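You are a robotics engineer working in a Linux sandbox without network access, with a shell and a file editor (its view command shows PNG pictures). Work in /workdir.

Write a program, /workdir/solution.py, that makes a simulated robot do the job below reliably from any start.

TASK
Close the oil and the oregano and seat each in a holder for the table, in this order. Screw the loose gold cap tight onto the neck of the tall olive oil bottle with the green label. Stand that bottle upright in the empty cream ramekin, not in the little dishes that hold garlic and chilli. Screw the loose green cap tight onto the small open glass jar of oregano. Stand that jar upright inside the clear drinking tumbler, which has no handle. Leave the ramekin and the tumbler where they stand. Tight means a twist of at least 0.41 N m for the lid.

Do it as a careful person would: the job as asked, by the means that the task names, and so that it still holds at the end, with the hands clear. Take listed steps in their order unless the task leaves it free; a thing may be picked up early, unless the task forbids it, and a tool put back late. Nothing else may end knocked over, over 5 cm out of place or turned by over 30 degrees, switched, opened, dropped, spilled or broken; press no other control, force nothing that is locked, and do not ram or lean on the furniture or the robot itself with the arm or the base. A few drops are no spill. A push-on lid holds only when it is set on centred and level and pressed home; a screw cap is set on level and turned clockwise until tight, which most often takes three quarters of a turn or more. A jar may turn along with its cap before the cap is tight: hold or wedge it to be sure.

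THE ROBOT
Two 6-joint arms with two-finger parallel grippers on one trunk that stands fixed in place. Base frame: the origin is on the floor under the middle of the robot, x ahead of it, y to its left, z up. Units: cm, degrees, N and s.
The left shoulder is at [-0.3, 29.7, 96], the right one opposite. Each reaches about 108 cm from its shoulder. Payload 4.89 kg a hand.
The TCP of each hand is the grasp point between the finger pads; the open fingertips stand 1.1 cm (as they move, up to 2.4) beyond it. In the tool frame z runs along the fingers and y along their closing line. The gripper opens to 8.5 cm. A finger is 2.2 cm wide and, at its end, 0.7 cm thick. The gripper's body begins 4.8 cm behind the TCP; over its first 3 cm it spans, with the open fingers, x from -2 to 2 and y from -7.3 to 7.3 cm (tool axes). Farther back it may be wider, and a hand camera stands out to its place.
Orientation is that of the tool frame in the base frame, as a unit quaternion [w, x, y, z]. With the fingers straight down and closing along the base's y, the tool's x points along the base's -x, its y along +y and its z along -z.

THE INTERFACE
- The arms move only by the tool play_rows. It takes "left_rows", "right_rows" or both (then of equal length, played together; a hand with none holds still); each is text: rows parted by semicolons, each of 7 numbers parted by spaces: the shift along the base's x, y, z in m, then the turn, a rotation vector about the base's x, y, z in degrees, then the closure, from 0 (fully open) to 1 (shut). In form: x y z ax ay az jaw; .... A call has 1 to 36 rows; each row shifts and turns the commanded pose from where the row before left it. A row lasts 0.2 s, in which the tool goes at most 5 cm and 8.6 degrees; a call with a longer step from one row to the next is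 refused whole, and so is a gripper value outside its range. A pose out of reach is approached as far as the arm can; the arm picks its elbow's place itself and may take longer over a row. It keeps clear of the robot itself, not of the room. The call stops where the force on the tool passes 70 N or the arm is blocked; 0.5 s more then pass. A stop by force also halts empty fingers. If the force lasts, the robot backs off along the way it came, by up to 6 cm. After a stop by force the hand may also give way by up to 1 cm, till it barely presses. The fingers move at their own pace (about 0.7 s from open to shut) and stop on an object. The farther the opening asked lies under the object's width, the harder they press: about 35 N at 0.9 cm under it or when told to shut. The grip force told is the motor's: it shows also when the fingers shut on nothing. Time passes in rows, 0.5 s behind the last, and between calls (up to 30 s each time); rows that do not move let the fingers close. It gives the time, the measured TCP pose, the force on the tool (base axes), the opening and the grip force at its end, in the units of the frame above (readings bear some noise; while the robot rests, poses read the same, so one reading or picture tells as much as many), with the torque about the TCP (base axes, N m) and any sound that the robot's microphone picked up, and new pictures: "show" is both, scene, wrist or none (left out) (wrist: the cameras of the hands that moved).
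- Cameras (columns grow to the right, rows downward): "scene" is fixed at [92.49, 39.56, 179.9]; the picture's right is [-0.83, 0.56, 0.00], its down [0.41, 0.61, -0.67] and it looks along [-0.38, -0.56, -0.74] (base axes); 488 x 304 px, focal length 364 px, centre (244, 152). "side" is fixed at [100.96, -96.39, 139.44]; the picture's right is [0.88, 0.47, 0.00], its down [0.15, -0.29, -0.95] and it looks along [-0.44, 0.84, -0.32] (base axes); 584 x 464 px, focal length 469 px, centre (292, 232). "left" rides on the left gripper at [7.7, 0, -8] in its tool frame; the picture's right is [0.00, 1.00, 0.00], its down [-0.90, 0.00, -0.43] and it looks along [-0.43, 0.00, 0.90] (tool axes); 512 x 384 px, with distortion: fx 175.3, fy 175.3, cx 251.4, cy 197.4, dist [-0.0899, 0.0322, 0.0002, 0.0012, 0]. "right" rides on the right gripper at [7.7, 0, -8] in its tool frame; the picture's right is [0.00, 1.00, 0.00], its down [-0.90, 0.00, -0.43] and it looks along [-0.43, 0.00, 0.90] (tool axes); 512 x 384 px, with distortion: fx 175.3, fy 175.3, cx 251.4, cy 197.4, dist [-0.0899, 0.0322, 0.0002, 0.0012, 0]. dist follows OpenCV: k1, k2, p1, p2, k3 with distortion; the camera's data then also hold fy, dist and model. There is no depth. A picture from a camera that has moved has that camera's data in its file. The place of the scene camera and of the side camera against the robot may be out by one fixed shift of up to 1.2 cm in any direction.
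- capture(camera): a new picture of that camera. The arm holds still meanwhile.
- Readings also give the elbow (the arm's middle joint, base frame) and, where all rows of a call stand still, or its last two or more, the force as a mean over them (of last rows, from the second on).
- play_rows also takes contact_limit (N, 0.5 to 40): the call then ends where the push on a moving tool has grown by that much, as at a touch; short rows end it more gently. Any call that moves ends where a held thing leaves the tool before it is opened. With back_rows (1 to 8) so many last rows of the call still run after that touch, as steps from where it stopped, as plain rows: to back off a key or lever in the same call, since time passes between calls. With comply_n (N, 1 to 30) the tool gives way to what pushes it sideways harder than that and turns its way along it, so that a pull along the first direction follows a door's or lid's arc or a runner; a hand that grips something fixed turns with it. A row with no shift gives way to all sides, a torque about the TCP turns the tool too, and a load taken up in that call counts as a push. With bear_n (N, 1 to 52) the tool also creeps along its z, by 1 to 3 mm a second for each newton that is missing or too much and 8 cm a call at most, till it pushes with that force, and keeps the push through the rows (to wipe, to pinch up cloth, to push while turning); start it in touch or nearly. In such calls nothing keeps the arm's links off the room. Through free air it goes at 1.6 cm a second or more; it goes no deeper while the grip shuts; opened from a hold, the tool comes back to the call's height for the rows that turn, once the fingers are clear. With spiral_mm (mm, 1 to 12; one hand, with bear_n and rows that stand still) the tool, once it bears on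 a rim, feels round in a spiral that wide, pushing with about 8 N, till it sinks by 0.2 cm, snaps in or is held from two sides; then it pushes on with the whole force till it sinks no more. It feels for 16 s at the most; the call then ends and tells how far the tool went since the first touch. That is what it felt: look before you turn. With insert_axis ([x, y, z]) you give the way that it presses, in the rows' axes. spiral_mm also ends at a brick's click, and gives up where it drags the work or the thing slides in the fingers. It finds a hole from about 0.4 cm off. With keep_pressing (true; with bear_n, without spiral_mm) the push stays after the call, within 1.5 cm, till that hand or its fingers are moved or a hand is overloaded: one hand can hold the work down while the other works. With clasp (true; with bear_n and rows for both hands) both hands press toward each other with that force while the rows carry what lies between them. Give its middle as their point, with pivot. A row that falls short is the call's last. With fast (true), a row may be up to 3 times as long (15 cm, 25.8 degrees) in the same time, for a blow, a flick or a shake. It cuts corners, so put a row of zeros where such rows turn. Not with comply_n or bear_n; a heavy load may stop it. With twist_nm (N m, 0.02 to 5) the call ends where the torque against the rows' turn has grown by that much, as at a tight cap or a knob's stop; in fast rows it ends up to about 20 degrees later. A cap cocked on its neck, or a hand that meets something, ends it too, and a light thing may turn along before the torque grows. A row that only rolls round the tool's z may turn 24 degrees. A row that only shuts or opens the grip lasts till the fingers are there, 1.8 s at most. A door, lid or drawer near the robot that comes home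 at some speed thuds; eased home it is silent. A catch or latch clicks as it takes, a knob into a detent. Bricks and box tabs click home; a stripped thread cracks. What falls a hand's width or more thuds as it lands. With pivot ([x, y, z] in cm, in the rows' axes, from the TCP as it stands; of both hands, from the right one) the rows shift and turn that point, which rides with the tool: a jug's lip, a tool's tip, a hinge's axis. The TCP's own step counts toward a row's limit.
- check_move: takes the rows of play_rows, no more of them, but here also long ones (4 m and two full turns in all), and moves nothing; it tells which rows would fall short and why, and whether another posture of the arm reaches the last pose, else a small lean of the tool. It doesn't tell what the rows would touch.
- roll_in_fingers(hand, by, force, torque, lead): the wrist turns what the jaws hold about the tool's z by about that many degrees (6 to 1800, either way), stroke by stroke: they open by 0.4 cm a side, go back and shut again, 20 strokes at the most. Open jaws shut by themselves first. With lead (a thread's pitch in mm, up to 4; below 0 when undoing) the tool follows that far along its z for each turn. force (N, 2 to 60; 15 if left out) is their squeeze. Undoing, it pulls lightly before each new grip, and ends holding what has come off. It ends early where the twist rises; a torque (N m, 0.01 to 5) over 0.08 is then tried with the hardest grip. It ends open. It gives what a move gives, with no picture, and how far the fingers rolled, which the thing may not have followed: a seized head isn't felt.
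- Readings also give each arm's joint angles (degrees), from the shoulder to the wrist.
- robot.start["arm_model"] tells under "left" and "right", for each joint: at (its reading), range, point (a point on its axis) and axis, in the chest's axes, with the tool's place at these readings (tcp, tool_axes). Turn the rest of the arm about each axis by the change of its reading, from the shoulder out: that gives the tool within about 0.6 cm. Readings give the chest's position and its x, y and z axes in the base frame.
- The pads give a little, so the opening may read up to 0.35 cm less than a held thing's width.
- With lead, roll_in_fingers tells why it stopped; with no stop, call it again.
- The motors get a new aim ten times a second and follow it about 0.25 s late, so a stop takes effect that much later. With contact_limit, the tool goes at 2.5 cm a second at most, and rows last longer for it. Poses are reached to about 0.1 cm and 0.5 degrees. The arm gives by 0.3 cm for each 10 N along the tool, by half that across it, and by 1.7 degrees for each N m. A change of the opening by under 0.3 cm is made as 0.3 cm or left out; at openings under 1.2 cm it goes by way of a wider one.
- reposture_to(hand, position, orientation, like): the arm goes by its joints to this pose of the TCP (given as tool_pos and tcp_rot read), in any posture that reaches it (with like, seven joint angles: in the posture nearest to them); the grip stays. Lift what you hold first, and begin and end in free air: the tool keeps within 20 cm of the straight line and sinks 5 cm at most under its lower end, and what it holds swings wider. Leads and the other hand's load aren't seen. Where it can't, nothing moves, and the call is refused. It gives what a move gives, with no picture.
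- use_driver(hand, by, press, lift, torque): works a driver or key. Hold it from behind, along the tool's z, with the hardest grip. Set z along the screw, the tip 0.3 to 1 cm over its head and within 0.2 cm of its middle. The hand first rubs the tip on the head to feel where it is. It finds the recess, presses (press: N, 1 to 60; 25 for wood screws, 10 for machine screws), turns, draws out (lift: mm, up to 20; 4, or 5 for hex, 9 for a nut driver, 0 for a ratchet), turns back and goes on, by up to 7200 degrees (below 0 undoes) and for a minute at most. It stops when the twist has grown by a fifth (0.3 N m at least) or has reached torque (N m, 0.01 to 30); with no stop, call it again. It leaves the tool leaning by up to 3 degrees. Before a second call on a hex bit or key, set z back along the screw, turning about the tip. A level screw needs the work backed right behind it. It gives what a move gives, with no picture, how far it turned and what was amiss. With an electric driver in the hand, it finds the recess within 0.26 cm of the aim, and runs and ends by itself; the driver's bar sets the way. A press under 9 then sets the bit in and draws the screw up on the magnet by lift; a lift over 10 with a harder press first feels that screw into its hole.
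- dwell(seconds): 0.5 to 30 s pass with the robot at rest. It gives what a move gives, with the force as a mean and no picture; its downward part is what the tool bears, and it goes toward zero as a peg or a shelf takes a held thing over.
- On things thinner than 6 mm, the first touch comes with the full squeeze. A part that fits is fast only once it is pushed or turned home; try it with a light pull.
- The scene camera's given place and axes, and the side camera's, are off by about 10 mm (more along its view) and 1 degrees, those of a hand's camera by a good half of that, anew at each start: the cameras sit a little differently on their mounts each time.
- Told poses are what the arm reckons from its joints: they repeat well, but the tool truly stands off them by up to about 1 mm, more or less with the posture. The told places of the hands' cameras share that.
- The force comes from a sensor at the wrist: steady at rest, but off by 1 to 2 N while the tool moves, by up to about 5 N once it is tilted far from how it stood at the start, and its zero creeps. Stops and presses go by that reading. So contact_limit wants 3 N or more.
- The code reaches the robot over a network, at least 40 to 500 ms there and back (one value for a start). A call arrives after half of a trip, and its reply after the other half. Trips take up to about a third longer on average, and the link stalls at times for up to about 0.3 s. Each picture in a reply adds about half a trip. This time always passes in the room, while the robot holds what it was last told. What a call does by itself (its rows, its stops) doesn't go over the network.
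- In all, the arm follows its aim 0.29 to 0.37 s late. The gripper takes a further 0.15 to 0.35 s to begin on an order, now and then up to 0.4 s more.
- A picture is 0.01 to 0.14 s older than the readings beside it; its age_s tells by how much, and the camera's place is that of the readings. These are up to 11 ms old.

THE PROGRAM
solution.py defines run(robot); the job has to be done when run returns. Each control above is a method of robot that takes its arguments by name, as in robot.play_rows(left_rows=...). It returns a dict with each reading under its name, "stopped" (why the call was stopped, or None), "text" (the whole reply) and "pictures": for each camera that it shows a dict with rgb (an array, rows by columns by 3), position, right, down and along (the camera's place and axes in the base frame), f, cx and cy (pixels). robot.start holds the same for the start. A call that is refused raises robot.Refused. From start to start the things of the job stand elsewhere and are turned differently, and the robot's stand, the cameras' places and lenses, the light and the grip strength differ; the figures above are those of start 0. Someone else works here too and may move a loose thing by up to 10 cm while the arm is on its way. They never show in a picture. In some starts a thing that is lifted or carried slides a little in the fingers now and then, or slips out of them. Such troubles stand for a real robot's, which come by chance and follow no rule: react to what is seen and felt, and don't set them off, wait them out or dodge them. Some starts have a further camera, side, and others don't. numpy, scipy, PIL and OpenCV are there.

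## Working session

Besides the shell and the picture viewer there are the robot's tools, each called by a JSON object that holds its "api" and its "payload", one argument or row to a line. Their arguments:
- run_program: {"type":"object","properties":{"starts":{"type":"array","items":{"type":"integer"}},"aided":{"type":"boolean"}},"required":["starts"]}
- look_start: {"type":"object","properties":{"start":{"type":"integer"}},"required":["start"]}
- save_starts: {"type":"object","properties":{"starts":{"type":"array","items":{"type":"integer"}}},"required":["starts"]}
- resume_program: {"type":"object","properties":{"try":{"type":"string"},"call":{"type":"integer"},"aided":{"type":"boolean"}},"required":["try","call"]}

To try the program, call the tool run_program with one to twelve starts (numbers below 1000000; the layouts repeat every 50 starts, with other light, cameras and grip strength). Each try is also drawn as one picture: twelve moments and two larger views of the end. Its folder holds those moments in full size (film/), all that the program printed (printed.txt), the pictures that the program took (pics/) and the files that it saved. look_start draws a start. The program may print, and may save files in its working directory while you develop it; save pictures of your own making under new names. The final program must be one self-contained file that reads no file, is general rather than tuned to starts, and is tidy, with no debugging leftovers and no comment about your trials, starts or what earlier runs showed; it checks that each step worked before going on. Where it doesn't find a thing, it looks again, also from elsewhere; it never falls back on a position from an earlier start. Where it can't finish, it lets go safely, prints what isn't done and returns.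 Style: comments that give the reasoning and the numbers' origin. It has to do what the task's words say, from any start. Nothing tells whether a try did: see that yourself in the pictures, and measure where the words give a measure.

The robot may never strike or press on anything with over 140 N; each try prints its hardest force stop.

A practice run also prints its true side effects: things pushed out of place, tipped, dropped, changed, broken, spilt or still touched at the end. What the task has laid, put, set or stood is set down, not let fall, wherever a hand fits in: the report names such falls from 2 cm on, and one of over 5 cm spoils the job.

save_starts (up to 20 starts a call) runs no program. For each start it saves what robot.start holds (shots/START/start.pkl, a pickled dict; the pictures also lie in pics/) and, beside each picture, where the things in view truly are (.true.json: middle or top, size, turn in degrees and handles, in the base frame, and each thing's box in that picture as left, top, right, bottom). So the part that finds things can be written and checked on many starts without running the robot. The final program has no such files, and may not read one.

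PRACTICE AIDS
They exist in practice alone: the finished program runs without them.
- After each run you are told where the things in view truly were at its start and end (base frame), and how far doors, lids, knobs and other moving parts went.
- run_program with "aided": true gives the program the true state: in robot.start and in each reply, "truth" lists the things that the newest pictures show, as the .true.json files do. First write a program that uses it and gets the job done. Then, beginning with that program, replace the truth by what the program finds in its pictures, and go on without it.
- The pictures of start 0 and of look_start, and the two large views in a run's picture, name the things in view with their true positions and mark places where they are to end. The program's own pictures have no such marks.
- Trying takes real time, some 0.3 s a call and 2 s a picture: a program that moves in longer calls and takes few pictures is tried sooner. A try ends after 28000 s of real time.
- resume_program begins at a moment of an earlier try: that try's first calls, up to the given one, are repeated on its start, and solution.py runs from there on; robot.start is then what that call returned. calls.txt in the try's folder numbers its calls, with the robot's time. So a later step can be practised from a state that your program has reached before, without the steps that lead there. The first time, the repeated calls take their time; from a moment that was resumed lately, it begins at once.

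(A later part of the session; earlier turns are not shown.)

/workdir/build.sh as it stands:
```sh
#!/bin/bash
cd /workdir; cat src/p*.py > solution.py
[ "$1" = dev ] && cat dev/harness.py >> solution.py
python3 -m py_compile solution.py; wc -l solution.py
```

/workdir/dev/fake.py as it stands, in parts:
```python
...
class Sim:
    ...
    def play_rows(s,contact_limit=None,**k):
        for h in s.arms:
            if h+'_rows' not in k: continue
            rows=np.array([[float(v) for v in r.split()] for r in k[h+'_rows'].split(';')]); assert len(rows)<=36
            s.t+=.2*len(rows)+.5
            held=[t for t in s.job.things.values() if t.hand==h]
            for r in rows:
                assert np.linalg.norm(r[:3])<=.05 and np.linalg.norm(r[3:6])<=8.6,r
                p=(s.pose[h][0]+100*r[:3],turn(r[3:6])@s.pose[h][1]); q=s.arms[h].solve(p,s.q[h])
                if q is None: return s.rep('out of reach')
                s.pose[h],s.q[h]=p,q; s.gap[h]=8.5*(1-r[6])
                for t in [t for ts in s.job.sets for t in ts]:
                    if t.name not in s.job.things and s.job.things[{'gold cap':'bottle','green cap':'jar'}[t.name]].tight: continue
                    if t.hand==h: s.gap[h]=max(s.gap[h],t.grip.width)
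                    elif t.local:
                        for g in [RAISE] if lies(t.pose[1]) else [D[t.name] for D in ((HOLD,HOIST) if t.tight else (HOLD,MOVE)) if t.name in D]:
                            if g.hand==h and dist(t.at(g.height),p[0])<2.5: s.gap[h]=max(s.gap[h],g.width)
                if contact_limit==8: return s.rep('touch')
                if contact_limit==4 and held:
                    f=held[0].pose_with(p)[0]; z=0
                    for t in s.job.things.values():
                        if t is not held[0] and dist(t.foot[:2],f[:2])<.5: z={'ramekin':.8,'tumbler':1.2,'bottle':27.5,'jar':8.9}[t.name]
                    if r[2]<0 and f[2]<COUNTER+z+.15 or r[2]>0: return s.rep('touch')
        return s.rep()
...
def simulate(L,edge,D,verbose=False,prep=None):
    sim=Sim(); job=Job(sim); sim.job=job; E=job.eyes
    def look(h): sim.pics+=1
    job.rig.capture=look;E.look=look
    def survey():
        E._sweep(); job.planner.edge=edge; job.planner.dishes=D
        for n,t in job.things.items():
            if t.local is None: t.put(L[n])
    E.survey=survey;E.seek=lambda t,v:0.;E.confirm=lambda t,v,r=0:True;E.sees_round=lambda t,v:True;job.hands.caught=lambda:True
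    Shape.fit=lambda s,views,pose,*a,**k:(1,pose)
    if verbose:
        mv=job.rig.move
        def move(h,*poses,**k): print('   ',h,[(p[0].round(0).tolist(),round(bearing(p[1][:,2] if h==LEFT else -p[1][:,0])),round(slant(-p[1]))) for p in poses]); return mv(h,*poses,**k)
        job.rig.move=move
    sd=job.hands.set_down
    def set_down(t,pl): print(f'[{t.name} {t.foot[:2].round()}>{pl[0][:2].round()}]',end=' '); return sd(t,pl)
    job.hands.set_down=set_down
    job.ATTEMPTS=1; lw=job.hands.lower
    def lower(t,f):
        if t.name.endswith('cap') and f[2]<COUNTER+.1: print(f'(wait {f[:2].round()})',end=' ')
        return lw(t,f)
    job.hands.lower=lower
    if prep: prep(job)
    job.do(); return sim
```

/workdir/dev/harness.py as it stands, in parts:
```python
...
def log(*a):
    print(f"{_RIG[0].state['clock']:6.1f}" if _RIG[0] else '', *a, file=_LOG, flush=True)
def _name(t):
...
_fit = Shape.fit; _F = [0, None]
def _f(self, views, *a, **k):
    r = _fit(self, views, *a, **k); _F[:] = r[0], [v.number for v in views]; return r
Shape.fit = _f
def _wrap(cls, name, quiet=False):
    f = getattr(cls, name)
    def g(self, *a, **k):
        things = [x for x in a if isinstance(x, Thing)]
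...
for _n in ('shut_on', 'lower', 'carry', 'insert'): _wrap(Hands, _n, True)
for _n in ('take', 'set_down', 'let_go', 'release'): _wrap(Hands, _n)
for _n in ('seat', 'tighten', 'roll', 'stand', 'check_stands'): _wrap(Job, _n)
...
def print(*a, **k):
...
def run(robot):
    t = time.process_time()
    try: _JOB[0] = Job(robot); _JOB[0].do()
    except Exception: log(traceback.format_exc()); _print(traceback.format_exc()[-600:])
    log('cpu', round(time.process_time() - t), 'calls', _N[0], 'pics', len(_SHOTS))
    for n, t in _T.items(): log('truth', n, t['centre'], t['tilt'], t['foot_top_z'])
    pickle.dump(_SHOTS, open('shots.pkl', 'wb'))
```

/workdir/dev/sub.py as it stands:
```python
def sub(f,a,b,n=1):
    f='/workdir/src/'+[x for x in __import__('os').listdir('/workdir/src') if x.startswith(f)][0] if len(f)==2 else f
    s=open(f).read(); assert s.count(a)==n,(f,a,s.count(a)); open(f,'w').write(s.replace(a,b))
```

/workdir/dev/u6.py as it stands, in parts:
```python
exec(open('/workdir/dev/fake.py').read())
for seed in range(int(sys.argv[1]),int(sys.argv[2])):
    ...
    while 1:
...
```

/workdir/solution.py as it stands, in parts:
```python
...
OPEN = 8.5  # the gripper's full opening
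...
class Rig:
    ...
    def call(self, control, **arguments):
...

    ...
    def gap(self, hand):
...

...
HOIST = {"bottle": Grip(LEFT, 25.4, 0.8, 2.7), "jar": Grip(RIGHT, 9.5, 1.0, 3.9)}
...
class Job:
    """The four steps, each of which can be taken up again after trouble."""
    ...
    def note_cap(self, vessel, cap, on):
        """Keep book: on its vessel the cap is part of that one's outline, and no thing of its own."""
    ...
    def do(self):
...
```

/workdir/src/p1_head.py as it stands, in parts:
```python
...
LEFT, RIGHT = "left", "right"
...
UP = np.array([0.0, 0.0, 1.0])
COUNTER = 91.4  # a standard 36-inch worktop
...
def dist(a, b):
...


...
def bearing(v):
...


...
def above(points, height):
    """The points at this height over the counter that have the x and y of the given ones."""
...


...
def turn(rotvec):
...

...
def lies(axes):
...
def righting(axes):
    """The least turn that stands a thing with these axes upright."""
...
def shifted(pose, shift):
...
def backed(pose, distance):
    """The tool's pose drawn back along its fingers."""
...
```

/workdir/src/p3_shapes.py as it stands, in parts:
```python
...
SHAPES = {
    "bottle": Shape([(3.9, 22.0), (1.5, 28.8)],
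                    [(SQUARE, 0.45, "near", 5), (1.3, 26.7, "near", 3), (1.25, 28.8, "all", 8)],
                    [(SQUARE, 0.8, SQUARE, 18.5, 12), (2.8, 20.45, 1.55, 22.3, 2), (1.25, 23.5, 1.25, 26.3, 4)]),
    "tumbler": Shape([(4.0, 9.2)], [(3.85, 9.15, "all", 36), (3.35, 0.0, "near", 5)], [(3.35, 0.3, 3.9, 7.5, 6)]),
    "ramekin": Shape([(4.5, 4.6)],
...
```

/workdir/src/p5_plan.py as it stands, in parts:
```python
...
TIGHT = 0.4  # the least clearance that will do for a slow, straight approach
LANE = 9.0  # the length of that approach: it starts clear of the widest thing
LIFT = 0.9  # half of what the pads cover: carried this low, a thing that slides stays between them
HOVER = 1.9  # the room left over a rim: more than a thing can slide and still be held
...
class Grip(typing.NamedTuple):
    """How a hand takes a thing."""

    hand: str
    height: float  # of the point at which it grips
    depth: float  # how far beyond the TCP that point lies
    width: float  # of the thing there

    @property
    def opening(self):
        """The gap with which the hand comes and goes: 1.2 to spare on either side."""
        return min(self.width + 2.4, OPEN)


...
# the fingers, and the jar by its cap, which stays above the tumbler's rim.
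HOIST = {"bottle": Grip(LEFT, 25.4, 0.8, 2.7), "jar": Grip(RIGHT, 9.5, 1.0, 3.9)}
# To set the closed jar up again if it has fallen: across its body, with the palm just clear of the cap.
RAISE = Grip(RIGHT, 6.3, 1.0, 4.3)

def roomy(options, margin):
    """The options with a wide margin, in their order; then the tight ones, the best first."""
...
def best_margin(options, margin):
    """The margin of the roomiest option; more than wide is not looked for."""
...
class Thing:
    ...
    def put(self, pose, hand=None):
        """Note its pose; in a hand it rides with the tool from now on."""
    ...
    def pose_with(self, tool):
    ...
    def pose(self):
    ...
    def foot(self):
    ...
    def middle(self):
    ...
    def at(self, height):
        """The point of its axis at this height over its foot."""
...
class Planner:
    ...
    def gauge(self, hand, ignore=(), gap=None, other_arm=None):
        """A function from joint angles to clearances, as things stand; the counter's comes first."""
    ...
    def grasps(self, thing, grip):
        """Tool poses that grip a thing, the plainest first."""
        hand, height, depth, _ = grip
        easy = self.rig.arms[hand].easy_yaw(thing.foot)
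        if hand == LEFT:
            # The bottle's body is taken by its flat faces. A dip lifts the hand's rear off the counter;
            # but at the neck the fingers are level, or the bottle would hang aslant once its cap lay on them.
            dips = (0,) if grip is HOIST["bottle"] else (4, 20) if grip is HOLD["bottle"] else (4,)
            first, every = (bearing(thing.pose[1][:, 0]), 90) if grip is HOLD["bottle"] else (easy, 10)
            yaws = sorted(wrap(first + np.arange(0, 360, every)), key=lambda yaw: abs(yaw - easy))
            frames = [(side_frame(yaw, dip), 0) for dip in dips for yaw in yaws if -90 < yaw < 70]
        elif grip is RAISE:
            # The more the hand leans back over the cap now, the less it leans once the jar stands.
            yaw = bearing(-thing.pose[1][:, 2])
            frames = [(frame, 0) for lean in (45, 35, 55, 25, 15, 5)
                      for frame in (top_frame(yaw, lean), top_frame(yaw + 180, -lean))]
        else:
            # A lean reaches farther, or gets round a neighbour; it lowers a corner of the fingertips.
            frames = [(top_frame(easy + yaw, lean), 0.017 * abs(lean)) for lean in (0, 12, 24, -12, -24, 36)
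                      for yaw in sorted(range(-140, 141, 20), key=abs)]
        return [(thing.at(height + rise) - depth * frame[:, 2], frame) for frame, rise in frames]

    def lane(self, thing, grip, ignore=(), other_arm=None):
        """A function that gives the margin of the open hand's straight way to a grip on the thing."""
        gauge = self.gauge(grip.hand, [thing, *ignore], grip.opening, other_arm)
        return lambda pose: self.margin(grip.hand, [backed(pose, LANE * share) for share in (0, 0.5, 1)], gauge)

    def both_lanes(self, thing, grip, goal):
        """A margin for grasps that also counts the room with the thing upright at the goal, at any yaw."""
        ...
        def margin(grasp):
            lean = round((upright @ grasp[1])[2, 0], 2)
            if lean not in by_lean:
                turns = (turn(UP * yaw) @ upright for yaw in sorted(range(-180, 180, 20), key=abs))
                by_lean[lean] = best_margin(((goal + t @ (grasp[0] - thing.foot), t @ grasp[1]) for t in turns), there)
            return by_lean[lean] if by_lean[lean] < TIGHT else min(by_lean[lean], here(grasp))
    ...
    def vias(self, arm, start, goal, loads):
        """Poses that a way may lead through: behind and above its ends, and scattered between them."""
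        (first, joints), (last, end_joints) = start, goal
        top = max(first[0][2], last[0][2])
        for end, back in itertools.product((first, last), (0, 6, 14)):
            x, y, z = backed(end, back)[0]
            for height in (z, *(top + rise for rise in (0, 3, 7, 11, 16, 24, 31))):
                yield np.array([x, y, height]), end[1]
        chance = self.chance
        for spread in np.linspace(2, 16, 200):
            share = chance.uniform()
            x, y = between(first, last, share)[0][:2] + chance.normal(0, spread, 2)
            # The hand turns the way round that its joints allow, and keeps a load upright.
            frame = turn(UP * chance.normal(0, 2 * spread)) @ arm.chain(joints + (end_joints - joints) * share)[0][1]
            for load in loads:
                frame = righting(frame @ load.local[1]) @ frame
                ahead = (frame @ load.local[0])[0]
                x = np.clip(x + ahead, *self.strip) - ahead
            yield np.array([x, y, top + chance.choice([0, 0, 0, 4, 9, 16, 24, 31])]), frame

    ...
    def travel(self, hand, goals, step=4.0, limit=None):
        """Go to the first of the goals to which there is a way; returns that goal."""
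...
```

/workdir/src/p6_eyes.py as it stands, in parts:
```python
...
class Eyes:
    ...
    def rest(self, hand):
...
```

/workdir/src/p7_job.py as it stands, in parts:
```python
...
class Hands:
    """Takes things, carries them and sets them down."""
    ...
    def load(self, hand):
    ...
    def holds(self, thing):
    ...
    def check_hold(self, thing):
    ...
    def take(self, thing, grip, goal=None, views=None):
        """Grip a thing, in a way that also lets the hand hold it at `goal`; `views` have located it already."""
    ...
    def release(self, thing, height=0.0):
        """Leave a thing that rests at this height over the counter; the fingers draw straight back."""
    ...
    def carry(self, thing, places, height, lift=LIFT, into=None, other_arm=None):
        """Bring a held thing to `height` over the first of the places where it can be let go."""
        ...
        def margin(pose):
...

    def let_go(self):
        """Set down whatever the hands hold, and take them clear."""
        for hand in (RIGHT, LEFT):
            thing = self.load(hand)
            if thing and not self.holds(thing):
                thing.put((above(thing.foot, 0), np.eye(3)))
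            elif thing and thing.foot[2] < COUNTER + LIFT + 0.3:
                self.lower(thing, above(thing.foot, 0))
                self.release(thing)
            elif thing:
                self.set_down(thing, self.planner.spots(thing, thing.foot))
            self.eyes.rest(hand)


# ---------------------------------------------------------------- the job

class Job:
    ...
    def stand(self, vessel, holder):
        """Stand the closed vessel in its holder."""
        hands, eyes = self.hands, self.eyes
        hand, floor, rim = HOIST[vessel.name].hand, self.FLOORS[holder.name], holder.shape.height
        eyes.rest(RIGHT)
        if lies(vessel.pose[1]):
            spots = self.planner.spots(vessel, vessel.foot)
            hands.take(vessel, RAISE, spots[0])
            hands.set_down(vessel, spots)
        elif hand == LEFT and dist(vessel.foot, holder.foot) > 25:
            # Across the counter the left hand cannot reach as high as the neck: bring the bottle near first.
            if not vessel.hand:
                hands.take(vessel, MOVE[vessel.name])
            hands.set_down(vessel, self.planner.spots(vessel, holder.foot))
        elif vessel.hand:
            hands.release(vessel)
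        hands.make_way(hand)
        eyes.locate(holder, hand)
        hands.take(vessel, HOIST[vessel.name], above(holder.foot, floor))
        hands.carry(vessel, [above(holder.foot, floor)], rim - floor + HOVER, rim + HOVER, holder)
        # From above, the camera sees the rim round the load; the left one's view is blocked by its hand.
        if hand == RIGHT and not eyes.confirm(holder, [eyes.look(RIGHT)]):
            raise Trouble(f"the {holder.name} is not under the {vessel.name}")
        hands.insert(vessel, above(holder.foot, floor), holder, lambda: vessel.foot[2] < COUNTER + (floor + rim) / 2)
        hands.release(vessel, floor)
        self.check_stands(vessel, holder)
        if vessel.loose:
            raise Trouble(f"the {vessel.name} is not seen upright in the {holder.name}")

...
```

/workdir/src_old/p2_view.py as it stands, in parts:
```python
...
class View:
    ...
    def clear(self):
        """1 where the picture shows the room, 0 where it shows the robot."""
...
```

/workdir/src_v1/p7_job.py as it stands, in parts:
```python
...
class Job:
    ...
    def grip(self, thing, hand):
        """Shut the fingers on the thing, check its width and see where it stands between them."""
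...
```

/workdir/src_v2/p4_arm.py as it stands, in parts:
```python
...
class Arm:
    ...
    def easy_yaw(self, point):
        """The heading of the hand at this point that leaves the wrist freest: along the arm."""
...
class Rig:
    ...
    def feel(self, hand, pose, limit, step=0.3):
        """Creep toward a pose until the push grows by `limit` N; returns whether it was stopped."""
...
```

```bash
cd /workdir && python - <<'E'
exec(open('/workdir/dev/sub.py').read())
sub('p5','''            # The more the hand leans back over the cap now, the less it leans once the jar stands.
            yaw = bearing(-thing.pose[1][:, 2])
            frames = [(frame, 0) for lean in (45, 35, 55, 25, 15, 5)
''','''            # The more the hand leans back over the cap now, the less it leans once the jar stands.
            # Beside a neighbour, it may have to take the cap itself, or the foot.
            yaw = bearing(-thing.pose[1][:, 2])
            frames = [(frame, rise) for rise in (0, 3.2, -3) for lean in (45, 35, 25, 10, -10, -25, -45)
''')
sub('p5','''# To set the closed jar up again if it has fallen: across its body, with the palm just clear of the cap.
RAISE = Grip(RIGHT, 6.3, 1.0, 4.3)''','''# To set the closed jar up again if it has fallen; the width lies between its body's and its cap's.
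RAISE = Grip(RIGHT, 6.3, 1.0, 4.1)''')
sub('p5','''            lean = round((upright @ grasp[1])[2, 0], 2)
''','''            lean = tuple(np.round(upright[2] @ np.c_[grasp[0] - thing.foot, grasp[1]], 2))
''')
sub('p5','''                frame = righting(frame @ load.local[1]) @ frame
''','''                if not lies(load.pose[1]):
                    frame = righting(frame @ load.local[1]) @ frame
''')
s=open('/workdir/src/p7_job.py').read()
i=s.index('    def let_go(self):'); j=s.index('# ---------------------------------------------------------------- the job')
s=s[:i]+'''    def lay(self, thing):
        """Let a held thing straight down till it touches, and leave it there as it is."""
        self.rig.feel(thing.hand, shifted(self.rig.pose(thing.hand), -UP * (thing.lowest + 2)), 4)
        self.release(thing)

    def turn_round(self, jar):
        """Lay the fallen jar in a free place with its cap toward the arm, which can then lean back over it."""
        rig, planner = self.rig, self.planner
        self.take(jar, RAISE)
        rig.move(RIGHT, shifted(rig.pose(RIGHT), UP * LIFT), step=1.2)
        (tcp, frame), middle, gauge = rig.pose(RIGHT), jar.middle, planner.gauge(RIGHT, gap=RAISE.opening)

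        def options():
            for spot, aside in itertools.product(planner.spots(jar, middle), (0, 30, -30, 60, -60, 90, -90)):
                change = turn(UP * (rig.arms[RIGHT].easy_yaw(spot) + aside - bearing(jar.foot - middle)))
                yield np.r_[spot[:2], middle[2]] + change @ (tcp - middle), change @ frame
        planner.travel(RIGHT, roomy(options(), lambda p: planner.margin(RIGHT, [p, backed(p, LANE)], gauge)), 2.5)
        self.check_hold(jar)
        self.lay(jar)

    def set_up(self, jar):
        """Stand the fallen jar upright again."""
        planner = self.planner
        if best_margin(planner.grasps(jar, RAISE), planner.both_lanes(jar, RAISE, planner.spots(jar, jar.foot)[0])) < 1:
            self.turn_round(jar)
        spots = planner.spots(jar, jar.foot)
        self.take(jar, RAISE, spots[0])
        self.set_down(jar, spots)

    def let_go(self):
        """Set down whatever the hands hold, and take them clear."""
        for hand in (RIGHT, LEFT):
            thing = self.load(hand)
            # What is held high may be over a rim, and goes to a free place first.
            if thing and self.holds(thing) and thing.lowest > LIFT + 0.3 and not lies(thing.pose[1]):
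                with contextlib.suppress(Trouble):
                    self.set_down(thing, self.planner.spots(thing, thing.foot))
            if self.load(hand) and self.holds(thing):
                self.lay(thing)
            elif self.load(hand):
                thing.put((above(thing.foot, 0), np.eye(3)))
            self.eyes.rest(hand)


'''+s[j:]
open('/workdir/src/p7_job.py','w').write(s)
sub('p7','''            spots = self.planner.spots(vessel, vessel.foot)
            hands.take(vessel, RAISE, spots[0])
            hands.set_down(vessel, spots)
''','''            hands.set_up(vessel)
''')
sub('/workdir/dev/fake.py',"if g.hand==h and dist(t.at(g.height),p[0])<2.5","if g.hand==h and dist(t.at(g.height),p[0])<(4 if g is RAISE else 2.5)")
sub('/workdir/dev/fake.py',"if r[2]<0 and f[2]<COUNTER+z+.15 or r[2]>0","if r[2]<0 and f[2]<COUNTER+z+.15+2.15*lies(held[0].pose_with(p)[1]) or r[2]>0")
sub('/workdir/dev/fake.py',"    job.hands.set_down=set_down\n","    job.hands.set_down=set_down; tr=job.hands.turn_round\n    def turn_round(j): tr(j); print('<turned',j.middle[:2].round(),round(bearing(j.pose[1][:,2])),end='> ')\n    job.hands.turn_round=turn_round\n")
E
cat > lying.sh <<'E'
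#!/bin/bash
cd /workdir; m=$(( ($1+$2)/2 ))
(python dev/u6.py $1 $m > v/t0.txt 2>&1 & python dev/u6.py $m $2 > v/t1.txt 2>&1; wait); cat v/t0.txt v/t1.txt | sed 's/Both are closed and stand in their holders./OK/; s/Not done.*//; s/Trouble in standing the jar in the tumbler//' | tr -d '\n' | sed 's/cpu [0-9]*;/&\n/g' | cut -c1-220 > v/x.txt; grep -c OK v/x.txt; grep -v 'OKcpu [0-9];' v/x.txt
E
chmod +x lying.sh; ./lying.sh 0 50
```

```text
43
3 30 edge 60 tumbler [ 71. -21.] jar [ 86. -25.] -95 gap 9 : there is no free way for the right hand.cpu 3;
7 37 edge 60 tumbler [ 81. -10.] jar [80.  8.] 134 gap 10 [jar [83.  5.]>[83.  5.]] : the right hand was stopped: out of reach.[jar [83.  5.]>[83.  5.]] cpu 1;
29 37 edge 60 tumbler [ 81. -10.] jar [82. -4.] -173 gap 0 : there is no free way for the right hand.cpu 3;
30 2 edge 65 tumbler [ 77. -27.] jar [ 72. -22.] 33 gap 0 : there is no free way for the right hand.cpu 2;
42 2 edge 65 tumbler [ 77. -27.] jar [ 79. -17.] -22 gap 4 <turned [ 81. -16.] -71> : there is no free way for the right hand.cpu 5;
45 37 edge 60 tumbler [ 81. -10.] jar [80.  4.] 10 gap 8 <turned [79.  2.] -59> : there is no free way for the right hand.cpu 6;
47 2 edge 65 tumbler [ 77. -27.] jar [ 72. -20.] -115 gap 1 <turned [ 72. -17.] -100> : there is no free way for the right hand.cpu 5;
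```

```bash
cd /workdir && for s in 3 7 42 45 47; do python dev/u6.py $s $((s+1)) v | cut -c1-220; done
```

```text
3 30 edge 60 tumbler [ 71. -21.] jar [ 86. -25.] -95 gap 9     right [([81.0, -23.0, 112.0], -23, 15)]
    right [([83.0, -28.0, 107.0], 47, 15)]
Trouble in standing the jar in the tumbler: there is no free way for the right hand.
    right [([46.0, -36.0, 126.0], 0, 0)]
Not done: standing the jar in the tumbler
cpu 2;
7 37 edge 60 tumbler [ 81. -10.] jar [80.  8.] 134 gap 10     right [([76.0, 8.0, 107.0], -1, 15)]
    right [([78.0, 4.0, 112.0], 69, 15)]
    right [([74.0, 14.0, 101.0], -46, 45)]
[jar [83.  5.]>[83.  5.]]     right [([78.0, 10.0, 95.0], -46, 45)]
    right [([78.0, 10.0, 100.0], -46, 45), ([83.0, 4.0, 100.0], -76, 45)]
    right [([83.0, 4.0, 99.0], -76, 45), ([85.0, -2.0, 105.0], -76, 45)]
    right [([78.0, -10.0, 110.0], -12, 15)]
    right [([79.0, -13.0, 110.0], 58, 15)]
    right [([80.0, 5.0, 110.0], -4, 15)]
    right [([82.0, 2.0, 110.0], 66, 15)]
    right [([81.0, 4.0, 111.0], 31, 12)]
    right [([83.0, 5.0, 113.0], 31, 12)]
Trouble in standing the jar in the tumbler: the right hand was stopped: out of reach.
[jar [83.  5.]>[83.  5.]]     right [([83.0, 5.0, 104.0], 31, 12)]
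    right [([83.0, 5.0, 102.0], 31, 12), ([81.0, 4.0, 111.0], 31, 12)]
    right [([46.0, -36.0, 126.0], 0, 0)]
Not done: standing the jar in the tumbler
cpu 1;
42 2 edge 65 tumbler [ 77. -27.] jar [ 79. -17.] -22 gap 4     right [([74.0, -16.0, 112.0], -16, 15)]
    right [([76.0, -21.0, 112.0], 54, 15)]
    right [([71.0, -14.0, 112.0], 158, 45), ([71.0, -14.0, 101.0], 158, 45)]
    right [([77.0, -16.0, 95.0], 158, 45)]
    right [([80.0, -14.0, 95.0], 109, 45)]
    right [([80.0, -14.0, 94.0], 109, 45), ([78.0, -8.0, 101.0], 109, 45)]
<turned [ 81. -16.] -71>     right [([76.0, -4.0, 105.0], 109, 45), ([76.0, -15.0, 112.0], -16, 15)]
    right [([79.0, -19.0, 107.0], 54, 15)]
Trouble in standing the jar in the tumbler: there is no free way for the right hand.
    right [([46.0, -36.0, 126.0], 0, 0)]
Not done: standing the jar in the tumbler
cpu 5;
45 37 edge 60 tumbler [ 81. -10.] jar [80.  4.] 10 gap 8     right [([75.0, 4.0, 112.0], -3, 15)]
    right [([78.0, -1.0, 112.0], 67, 15)]
    right [([80.0, 0.0, 112.0], 6, 10), ([80.0, 4.0, 103.0], 10, 10)]
    right [([81.0, 4.0, 95.0], 10, 10)]
    right [([79.0, 1.0, 95.0], -59, 10)]
    right [([79.0, 1.0, 95.0], -59, 10), ([78.0, 3.0, 103.0], -59, 10)]
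<turned [79.  2.] -59>     right [([74.0, 3.0, 112.0], -29, 13), ([74.0, 2.0, 112.0], -4, 15)]
    right [([77.0, -1.0, 107.0], 66, 15)]
Trouble in standing the jar in the tumbler: there is no free way for the right hand.
    right [([46.0, -36.0, 126.0], 0, 0)]
Not done: standing the jar in the tumbler
cpu 5;
47 2 edge 65 tumbler [ 77. -27.] jar [ 72. -20.] -115 gap 1     right [([66.0, -18.0, 106.0], -17, 30)]
    right [([70.0, -23.0, 107.0], 53, 15)]
    right [([74.0, -18.0, 107.0], 47, 12), ([75.0, -15.0, 107.0], -115, 25), ([75.0, -15.0, 103.0], -115, 25)]
    right [([73.0, -18.0, 95.0], -115, 25)]
    right [([72.0, -15.0, 95.0], -100, 25)]
    right [([72.0, -15.0, 94.0], -100, 25), ([73.0, -11.0, 103.0], -100, 25)]
<turned [ 72. -17.] -100>     right [([71.0, -12.0, 110.0], -80, 21), ([65.0, -16.0, 106.0], -15, 30)]
    right [([70.0, -20.0, 107.0], 55, 15)]
Trouble in standing the jar in the tumbler: there is no free way for the right hand.
    right [([46.0, -36.0, 126.0], 0, 0)]
Not done: standing the jar in the tumbler
cpu 5;
```

```bash
cd /workdir && python - <<'E'
exec(open('/workdir/dev/sub.py').read())
sub('p5','''    def lane(self, thing, grip, ignore=(), other_arm=None):
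        """A function that gives the margin of the open hand's straight way to a grip on the thing."""
        gauge = self.gauge(grip.hand, [thing, *ignore], grip.opening, other_arm)
        return lambda pose: self.margin(grip.hand, [backed(pose, LANE * share) for share in (0, 0.5, 1)], gauge)
''','''    def lane(self, thing, grip, ignore=(), other_arm=None):
        """A function that gives the margin of the open hand's straight way to a grip, and of the lift after it."""
        gauge = self.gauge(grip.hand, [thing, *ignore], grip.opening, other_arm)
        return lambda pose: self.margin(
            grip.hand, [backed(pose, LANE * share) for share in (0, 0.5, 1)] + [shifted(pose, UP * grip.lift)], gauge)
''')
sub('p5','''    width: float  # of the thing there
''','''    width: float  # of the thing there
    lift: float = LIFT  # how high it has to be able to lift the thing
''')
sub('p5','''HOIST = {"bottle": Grip(LEFT, 25.4, 0.8, 2.7), "jar": Grip(RIGHT, 9.5, 1.0, 3.9)}''','''HOIST = {"bottle": Grip(LEFT, 25.4, 0.8, 2.7, SHAPES["ramekin"].height + HOVER),
         "jar": Grip(RIGHT, 9.5, 1.0, 3.9, SHAPES["tumbler"].height + HOVER)}''')
s=open('/workdir/src/p7_job.py').read()
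i=s.index('    def turn_round(self'); j=s.index('    def let_go(self):')
s=s[:i]+'''    def room_to_raise(self, jar, pose):
        """The margin with which the hand could stand the jar up if it lay at this pose."""
        planner, now = self.planner, (jar.pose, jar.hand)
        jar.put(pose)
        room = best_margin(planner.grasps(jar, RAISE), planner.both_lanes(jar, RAISE, planner.spots(jar, jar.foot)[0]))
        jar.put(*now)
        return room

    def turn_round(self, jar):
        """Lay the fallen jar in a free place with its cap toward the arm, which can then lean back over it."""
        rig, planner = self.rig, self.planner
        self.take(jar, RAISE)
        rig.move(RIGHT, shifted(rig.pose(RIGHT), UP * LIFT), step=1.2)
        (tcp, frame), middle, gauge = rig.pose(RIGHT), jar.middle, planner.gauge(RIGHT, gap=RAISE.opening)

        def options():
            for spot, aside in itertools.product(planner.spots(jar, middle), (0, 30, -30, 60, -60, 90, -90)):
                change = turn(UP * (rig.arms[RIGHT].easy_yaw(spot) + aside - bearing(jar.foot - middle)))
                yield np.r_[spot[:2], middle[2]] + change @ (tcp - middle), change @ frame

        def margin(pose):
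            room = planner.margin(RIGHT, [pose, backed(pose, LANE)], gauge)
            return room if room < TIGHT else min(room, self.room_to_raise(jar, jar.pose_with(shifted(pose, -UP * LIFT))))
        planner.travel(RIGHT, roomy(options(), margin), 2.5)
        self.check_hold(jar)
        self.lay(jar)

    def set_up(self, jar):
        """Stand the fallen jar upright again."""
        if self.room_to_raise(jar, jar.pose) < 1.0:
            self.turn_round(jar)
        spots = self.planner.spots(jar, jar.foot)
        self.take(jar, RAISE, spots[0])
        self.set_down(jar, spots)

'''+s[j:]
open('/workdir/src/p7_job.py','w').write(s)
sub('p7','hands.carry(vessel, [above(holder.foot, floor)], rim - floor + HOVER, rim + HOVER, holder)','hands.carry(vessel, [above(holder.foot, floor)], vessel.grip.lift - floor, vessel.grip.lift, holder)')
E
./lying.sh 0 100
```

```text
0
0 32 edge 60 tumbler [ 65. -20.] jar [ 81. -24.] -83 gap 9 Traceback (most recent call last):  File "/workdir/dev/u6.py", line 13, in <module>    sim=simulate(L,edge,D,len(sys.argv)>3,prep); print(f'cpu {time.time()-t:.0
```

```bash
cd /workdir && tail -5 v/t0.txt; sed -i 's/hand, height, depth, _ = grip/hand, height, depth = grip[:3]/' src/p5_plan.py; ./lying.sh 0 100
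```

```text
                       ~~~~~~~~~~~~~~^^^^^^^^^^^^
  File "/workdir/src/p5_plan.py", line 195, in grasps
    hand, height, depth, _ = grip
    ^^^^^^^^^^^^^^^^^^^^^^
ValueError: too many values to unpack (expected 4)
94
3 30 edge 60 tumbler [ 71. -21.] jar [ 86. -25.] -95 gap 9 : there is no free way for the right hand.cpu 3;
5 22 edge 60 tumbler [ 68. -16.] jar [ 76. -24.] 180 gap 2 <turned [ 76. -25.] -106> [jar [ 77. -20.]>[ 77. -20.]] OKcpu 13;
29 37 edge 60 tumbler [ 81. -10.] jar [82. -4.] -173 gap 0 : there is no free way for the right hand.cpu 3;
30 2 edge 65 tumbler [ 77. -27.] jar [ 72. -22.] 33 gap 0 : there is no free way for the right hand.cpu 2;
42 2 edge 65 tumbler [ 77. -27.] jar [ 79. -17.] -22 gap 4 <turned [ 82. -15.] -70> [jar [ 80. -10.]>[ 81. -10.]] OKcpu 25;
45 37 edge 60 tumbler [ 81. -10.] jar [80.  4.] 10 gap 8 <turned [76.  5.] -56> [jar [73.  9.]>[73. 10.]] OKcpu 29;
47 2 edge 65 tumbler [ 77. -27.] jar [ 72. -20.] -115 gap 1 <turned [ 73. -13.] 143> [jar [ 77. -16.]>[ 78. -16.]] OKcpu 43;
52 39 edge 65 tumbler [ 71. -42.] jar [ 79. -34.] 169 gap 3 <turned [ 79. -32.] 157> [jar [ 84. -34.]>[ 84. -34.]] OKcpu 13;
57 1 edge 55 tumbler [ 72. -34.] jar [ 61. -36.] -59 gap 4 <turned [ 60. -37.] 95> [jar [ 61. -42.]>[ 62. -40.]] OKcpu 17;
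62 10 edge 55 tumbler [ 63. -45.] jar [ 62. -52.] 153 gap 0 : there is no free way for the right hand.cpu 2;
67 26 edge 55 tumbler [ 63. -40.] jar [ 59. -35.] -134 gap 0 : there is no free way for the right hand.cpu 2;
70 21 edge 65 tumbler [ 87. -25.] jar [ 88. -14.] -15 gap 5 <turned [84. -8.] -67> [jar [82. -4.]>[82. -4.]] OKcpu 23;
71 37 edge 60 tumbler [ 81. -10.] jar [78. -4.] 10 gap 1 : there is no free way for the right hand.cpu 2;
79 2 edge 65 tumbler [ 77. -27.] jar [ 68. -28.] 90 gap 3 <turned [ 72. -38.] 123> [jar [ 74. -43.]>[ 75. -40.]] OKcpu 14;
84 21 edge 65 tumbler [ 87. -25.] jar [ 90. -13.] 54 gap 3 <turned [ 85. -13.] 110> [jar [ 87. -18.]>[ 87. -14.]] OKcpu 10;
86 37 edge 60 tumbler [ 81. -10.] jar [85.  3.] -117 gap 4 <turned [83.  2.] 150> [jar [88. -1.]>[83.  0.]] OKcpu 19;
99 37 edge 60 tumbler [ 81. -10.] jar [80.  3.] 23 gap 6 <turned [76.  2.] 152> [jar [80. -0.]>[80.  0.]] OKcpu 27;
```

```bash
cd /workdir && python - <<'E'
exec(open('/workdir/dev/sub.py').read())
sub('/workdir/dev/harness.py',"try: _JOB[0] = Job(robot); _JOB[0].do()","try: _JOB[0] = Job(robot); globals().get('prep', id)(_JOB[0]); _JOB[0].do()")
sub('/workdir/dev/harness.py',"for _n in ('take', 'set_down', 'let_go', 'release')","for _n in ('take', 'set_down', 'let_go', 'release', 'lay', 'turn_round', 'set_up')")
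E
cat > dev/exp4.py <<'E'

def prep(job):
    """the jar has just fallen out of the right hand"""
    rig = job.rig; T = {_name(t): t for t in rig.call('capture', camera='scene')['truth']}
    (b, gc, r), (j, c, t) = job.sets
    b.put((above(T['bottle']['centre'], .8), turn(UP * T['bottle']['yaw']))); r.put((above(T['bottle']['centre'], 0), np.eye(3)))
    b.tight = j.tight = True; b.loose = r.loose = False
    job.note_cap(b, gc, True); job.note_cap(j, c, True)
    rig.closure[RIGHT] = 1; rig.closure[LEFT] = 1 - rig.gap(LEFT) / OPEN
    tcp = rig.pose(RIGHT)[0]; j.grip = HOIST['jar']; j.put((tcp - 10.5 * UP, np.eye(3)), RIGHT)
    t.put((above(T['tumbler']['centre'], 0), np.eye(3))); job.eyes.rounds = 1
E
cat > hexp.sh <<'E'
#!/bin/sh
cd /workdir; cat src/p*.py dev/harness.py dev/$1.py > solution.py; python3 -m py_compile solution.py
E
chmod +x hexp.sh; ./hexp.sh exp4
```

```text
(no output)
```

{"api": "resume_program", "payload": {
  "try": "015_start14",
  "call": 225,
  "aided": true
}}

```text
start 14: the program ran to its end; ended at 685 s after 56 calls; force stops 0; side effects: none; picture: runs/017_start14/film.png
truly, at the start (base frame, cm): olive oil bottle middle [63.8, 14.0, 105.8], turned 9.0 degrees; ramekin middle [66.7, 34.5, 93.7], turned -117.0 degrees; spice jar middle [84.9, -18.3, 96.4], turned 144.0 degrees; tumbler middle [79.6, -28.5, 96.0], turned 91.0 degrees
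truly, at the end (base frame, cm): olive oil bottle middle [66.6, 34.5, 106.6], turned 1.0 degrees; ramekin middle [66.7, 34.4, 93.7], turned -117.0 degrees; spice jar middle [79.4, -28.3, 97.6], turned 134.0 degrees; tumbler middle [79.6, -28.5, 96.0], turned 91.0 degrees; lid middle [66.6, 34.5, 120.3], turned 80.0 degrees; lid middle [79.4, -28.3, 102.0], turned 25.0 degrees
truly, parts that move: top drawer slides from 0 (shut) to 575 (open) mm: 0 at the start, 0 to 0 on the way, 0 at the end; back left burner knob turns from 0 (shut) to 165 (open) degrees: 0 at the start, 0 to 0 on the way, 0 at the end
Both are closed and stand in their holders.
```

```bash
cd /workdir && cut -c1-200 runs/017_start14/log.txt
```

```text
 583.1 > let_go (call 1)
 583.1 > set_down jar (call 1)
 585.1     carry jar  [ 83.15 -18.94  93.29] err [-0.25 -0.14  0.19] tilt 0.0/0 gap 3.89 F [-0.8, 1.0, -0.5] T [-0.15, -0.09, -0.02]
 587.2     lower jar 0.1699999999999875 [ 83.18 -18.94  91.57] err [-0.22 -0.14  0.17] tilt 0.0/0 gap 3.89 F [-0.9, 1.0, 0.7] T [-0.14, -0.1, -0.02]
 587.2 > release jar (call 3)
 595.2 > survey (call 6)
 623.7     candidates tumbler survey 0.66 0.66 [ 79.5 -28.5] | 0.33 0.33 [ 69.4 -60.9] err [-0.12  0.02  0.  ] tilt 0.0/0
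 623.7     candidates jar survey 0.55 0.55 [ 83.5 -18.9] | 0.20 0.20 [ 81.7 -20.7] err [ 0.11 -0.12  0.  ] tilt 0.0/0
 623.7 > stand jar tumbler (call 27)
 634.7     candidates tumbler [12, 13] 0.85 0.85 [ 79.5 -28.5] | 0.25 0.25 [ 85.7 -24.2] err [-0.09  0.01  0.  ] tilt 0.0/0
 634.7 > take jar [ 79.52 -28.48  92.6 ] (call 31)
 642.2     candidates jar [14, 15] 0.76 0.76 [ 83.4 -18.8] | 0.22 0.22 [87.5 -6.8] err [-0.02  0.    0.  ] tilt 0.0/0
 645.2     confirm jar [16] score 0.81 True [ 83.41 -18.84  91.4 ] err [ 0.01 -0.04  0.  ] tilt 0.0/0  
 655.8     shut_on jar  [ 83.41 -18.85  91.4 ] err [ 0.01 -0.05  0.  ] tilt 0.0/0 gap 3.89 
 661.0     carry jar  [ 79.48 -28.58 102.5 ] err [ 0.08 -0.08  0.6 ] tilt 0.0/1 gap 3.89 F [-0.8, -0.1, -1.1] T [0.0, -0.12, 0.01]
 661.0     confirm tumbler [17] score 0.71 True [ 79.42 -28.4   91.4 ] err [-0.18  0.1   0.  ] tilt 0.0/0  
 671.2     lower jar 0.6299999999999955 [ 79.45 -28.4   93.23] err [ 0.05 -0.1   0.63] tilt 0.0/1 gap 3.89 F [-0.8, 0.5, 1.0] T [-0.08, -0.1, 0.0]
 671.2     insert jar  [ 79.45 -28.4   93.23] err [ 0.05 -0.1   0.63] tilt 0.0/1 gap 3.89 F [-0.8, 0.5, 1.0] T [-0.08, -0.1, 0.0]
 671.2 > release jar 1.2 (call 49)
 675.6 > check_stands jar tumbler (call 51)
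 681.3     confirm jar [19] score 0.63 True [ 79.44 -28.32  92.6 ] err [ 0.04 -0.02  0.  ] tilt 0.0/0  
 681.3     sees_round tumbler [18, 19] score 0.82 True [ 79.42 -28.4   91.4 ] err [-0.18  0.1   0.  ] tilt 0.0/0  
 681.3 > let_go (call 55)
 684.6 PRINT Both are closed and stand in their holders.
 684.6 cpu 8 calls 56 pics 20
 684.6 truth bottle [66.6, 34.5, 106.6] 0 [92.2, 121.0]
 684.6 truth ramekin [66.7, 34.4, 93.7] 0 [91.4, 96.0]
 684.6 truth jar [79.4, -28.3, 97.6] 0 [92.6, 102.6]
 684.6 truth tumbler [79.6, -28.5, 96.0] 0 [91.4, 100.6]
 684.6 truth green cap [79.4, -28.3, 102.0] 0 [101.1, 102.9]
 684.6 truth gold cap [66.6, 34.5, 120.3] 0 [119.3, 121.3]
```

View /workdir/runs/017_start14/film.png

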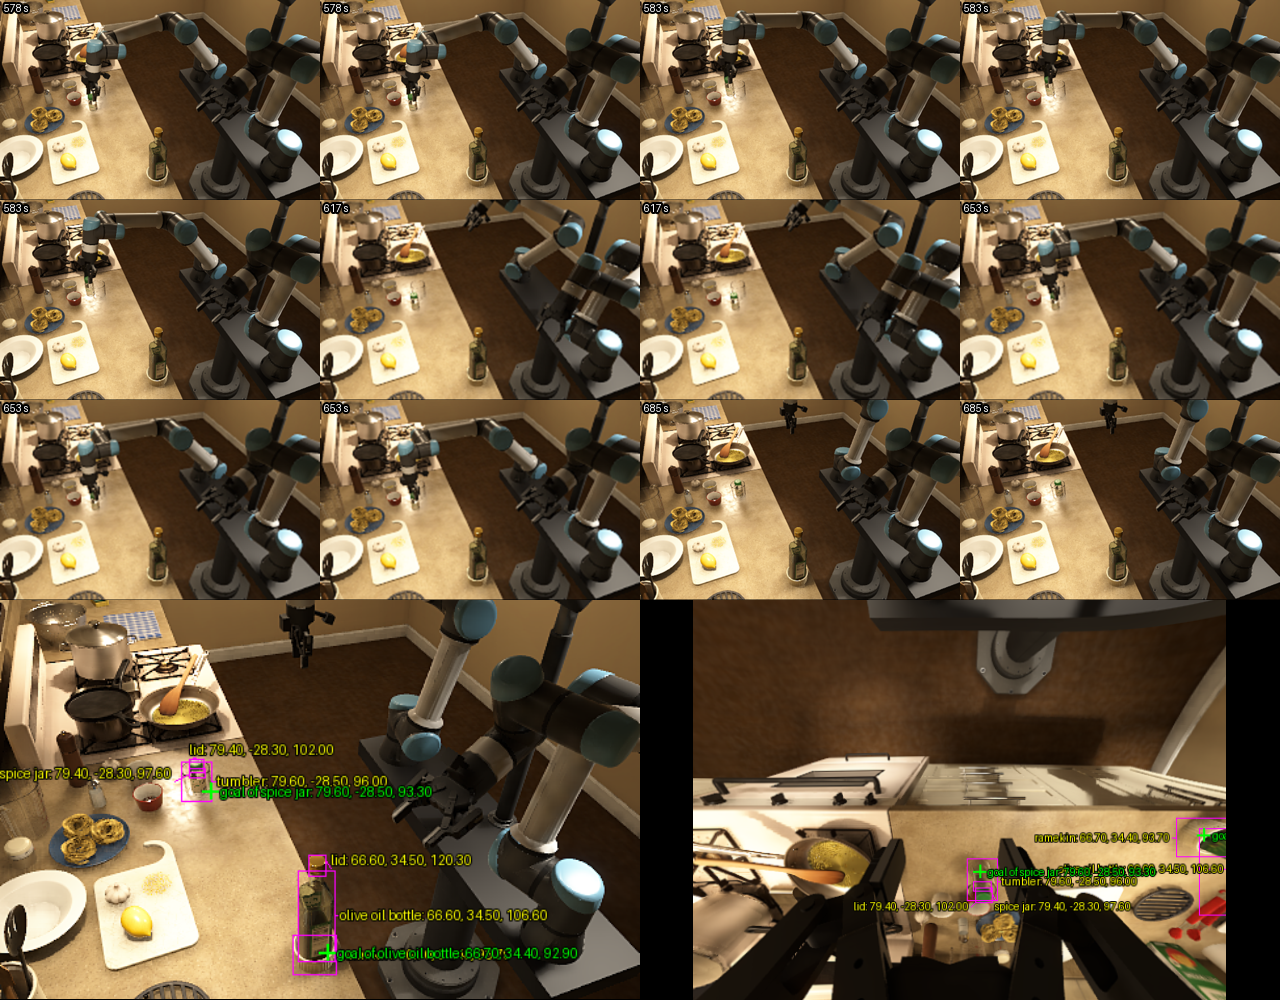

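{"api": "resume_program", "payload": {
  "try": "015_start7",
  "call": 252,
  "aided": true
}}

```text
start 7: the program ran to its end; ended at 785 s after 72 calls; force stops 0; side effects: none; picture: runs/018_start7/film.png
truly, at the start (base frame, cm): olive oil bottle middle [72.0, 22.8, 105.8], turned -77.0 degrees; ramekin middle [66.6, 33.5, 93.7], turned -23.0 degrees; spice jar middle [79.4, 12.2, 96.4], turned -165.0 degrees; tumbler middle [80.1, -43.9, 96.0], turned 82.0 degrees
truly, at the end (base frame, cm): olive oil bottle middle [66.6, 33.5, 106.6], turned -88.0 degrees; ramekin middle [66.6, 33.5, 93.7], turned -23.0 degrees; spice jar middle [80.3, -43.9, 97.6], turned 167.0 degrees; tumbler middle [80.1, -43.9, 96.0], turned 82.0 degrees; lid middle [66.6, 33.5, 120.3], turned -18.0 degrees; lid middle [80.3, -43.9, 102.0], turned 33.0 degrees
truly, parts that move: back left burner knob turns from 0 (shut) to 165 (open) degrees: 0 at the start, 0 to 0 on the way, 0 at the end; top drawer slides from 0 (shut) to 575 (open) mm: 0 at the start, 0 to 0 on the way, 0 at the end; second drawer slides from 0 (shut) to 575 (open) mm: 0 at the start, 0 to 0 on the way, 0 at the end
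Both are closed and stand in their holders.
```

```bash
cd /workdir && cut -c1-200 runs/018_start7/log.txt
```

```text
 628.2 > let_go (call 1)
 632.1 > survey (call 2)
 663.8     candidates tumbler survey 0.60 0.60 [ 80.3 -44.1] | 0.32 0.32 [ 69.3 -61.1] err [ 0.16 -0.22  0.  ] tilt 0.0/0
 663.8     candidates jar survey 0.50 0.50 [76.  -1.4] | -0.12 0.28 [ 61.8 -56. ] err [ 0.49 -0.14 -0.05] tilt 90.0/90
 676.3     candidates jar [12, 13] 0.54 0.54 [75.8 -1.3] | 0.54 0.54 [75.8 -1.3] err [ 0.38  0.03 -0.05] tilt 90.0/90
 680.9 > stand jar tumbler (call 28)
 680.9 > set_up jar (call 28)
 680.9 > take jar [76.15 -1.   91.4 ] (call 28)
 690.0     candidates jar [14, 15] 0.56 0.56 [75.7 -1.3] | 0.56 0.56 [75.7 -1.3] err [ 0.3   0.02 -0.05] tilt 90.0/90
 693.9     confirm jar [16] score 0.82 True [75.67 -1.34 93.55] err [ 0.23 -0.02 -0.05] tilt 90.0/90  
 705.4     shut_on jar  [75.67 -1.34 93.55] err [ 0.13 -0.22  0.05] tilt 90.0/90 gap 4.20 
 705.4 > set_down jar (call 40)
 713.7     carry jar  [76.11 -1.05 93.33] err [ 0.02 -0.12  0.23] tilt 0.3/1 gap 4.20 F [0.4, -0.1, -0.8] T [0.11, 0.04, -0.07]
 716.1     lower jar 0.2130706208416484 [76.18 -0.97 91.61] err [ 0.05 -0.08  0.21] tilt 0.4/0 gap 4.20 F [0.8, -0.2, 0.9] T [0.05, 0.0, -0.06]
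 716.1 > release jar (call 43)
 730.0     candidates tumbler [17, 18] 0.82 0.82 [ 80.2 -44. ] | 0.22 0.22 [ 87.1 -32.5] err [ 0.15 -0.15  0.  ] tilt 0.0/0
 730.0 > take jar [ 80.26 -44.06  92.6 ] (call 49)
 739.2     candidates jar [19, 20] 0.72 0.72 [76.1 -0.9] | 0.16 0.17 [86.4  2.9] err [ 0.03 -0.14  0.  ] tilt 0.0/0
 742.5     confirm jar [21] score 0.73 True [76.14 -0.93 91.4 ] err [ 0.04 -0.13  0.  ] tilt 0.0/0  
 752.5     shut_on jar  [76.15 -0.94 91.4 ] err [ 0.05 -0.04  0.  ] tilt 0.0/0 gap 3.88 
 760.5     carry jar  [ 80.27 -44.26 102.46] err [-0.03 -0.12 -0.04] tilt 0.5/0 gap 3.88 F [0.3, -0.1, -1.2] T [0.03, 0.05, 0.0]
 760.5     confirm tumbler [22] score 0.73 True [ 80.3  -44.06  91.4 ] err [ 0.2  -0.16  0.  ] tilt 0.0/0  
 770.1     lower jar 0.010298005040681346 [ 80.3  -43.97  92.61] err [ 0.   -0.09  0.01] tilt 0.2/0 gap 3.88 F [0.1, 0.0, 0.7] T [0.02, 0.06, 0.02]
 770.1     insert jar  [ 80.3  -43.97  92.61] err [ 0.   -0.09  0.01] tilt 0.2/0 gap 3.88 F [0.1, 0.0, 0.7] T [0.02, 0.06, 0.02]
 770.1 > release jar 1.2 (call 65)
 774.5 > check_stands jar tumbler (call 67)
 781.0     confirm jar [24] score 0.54 True [ 80.28 -43.94  92.6 ] err [-0.02 -0.04  0.  ] tilt 0.0/0  
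 781.0     sees_round tumbler [23, 24] score 0.78 True [ 80.3  -44.06  91.4 ] err [ 0.2  -0.16  0.  ] tilt 0.0/0  
 781.0 > let_go (call 71)
 784.8 PRINT Both are closed and stand in their holders.
 784.8 cpu 12 calls 72 pics 25
 784.8 truth bottle [66.6, 33.5, 106.6] 0 [92.2, 121.0]
 784.8 truth ramekin [66.6, 33.5, 93.7] 0 [91.4, 96.0]
 784.8 truth jar [80.3, -43.9, 97.6] 0 [92.6, 102.6]
 784.8 truth tumbler [80.1, -43.9, 96.0] 0 [91.4, 100.6]
 784.8 truth gold cap [66.6, 33.5, 120.3] 0 [119.3, 121.3]
 784.8 truth green cap [80.3, -43.9, 102.0] 0 [101.1, 102.9]
```

```bash
cd /workdir && python - <<'E'
exec(open('/workdir/dev/sub.py').read())
sub('/workdir/dev/harness.py',"""r = _fit(self, views, *a, **k); _F[:] = r[0], [v.number for v in views]; return r""","""r = _fit(self, views, *a, **k); _F[:] = r[0], [v.number for v in views]; return r
_caught = Hands.caught
def _ca(self):
    r = _caught(self); log('    caught', r); return r
Hands.caught = _ca""")
E
./build.sh dev
```

```text
1722 solution.py
```

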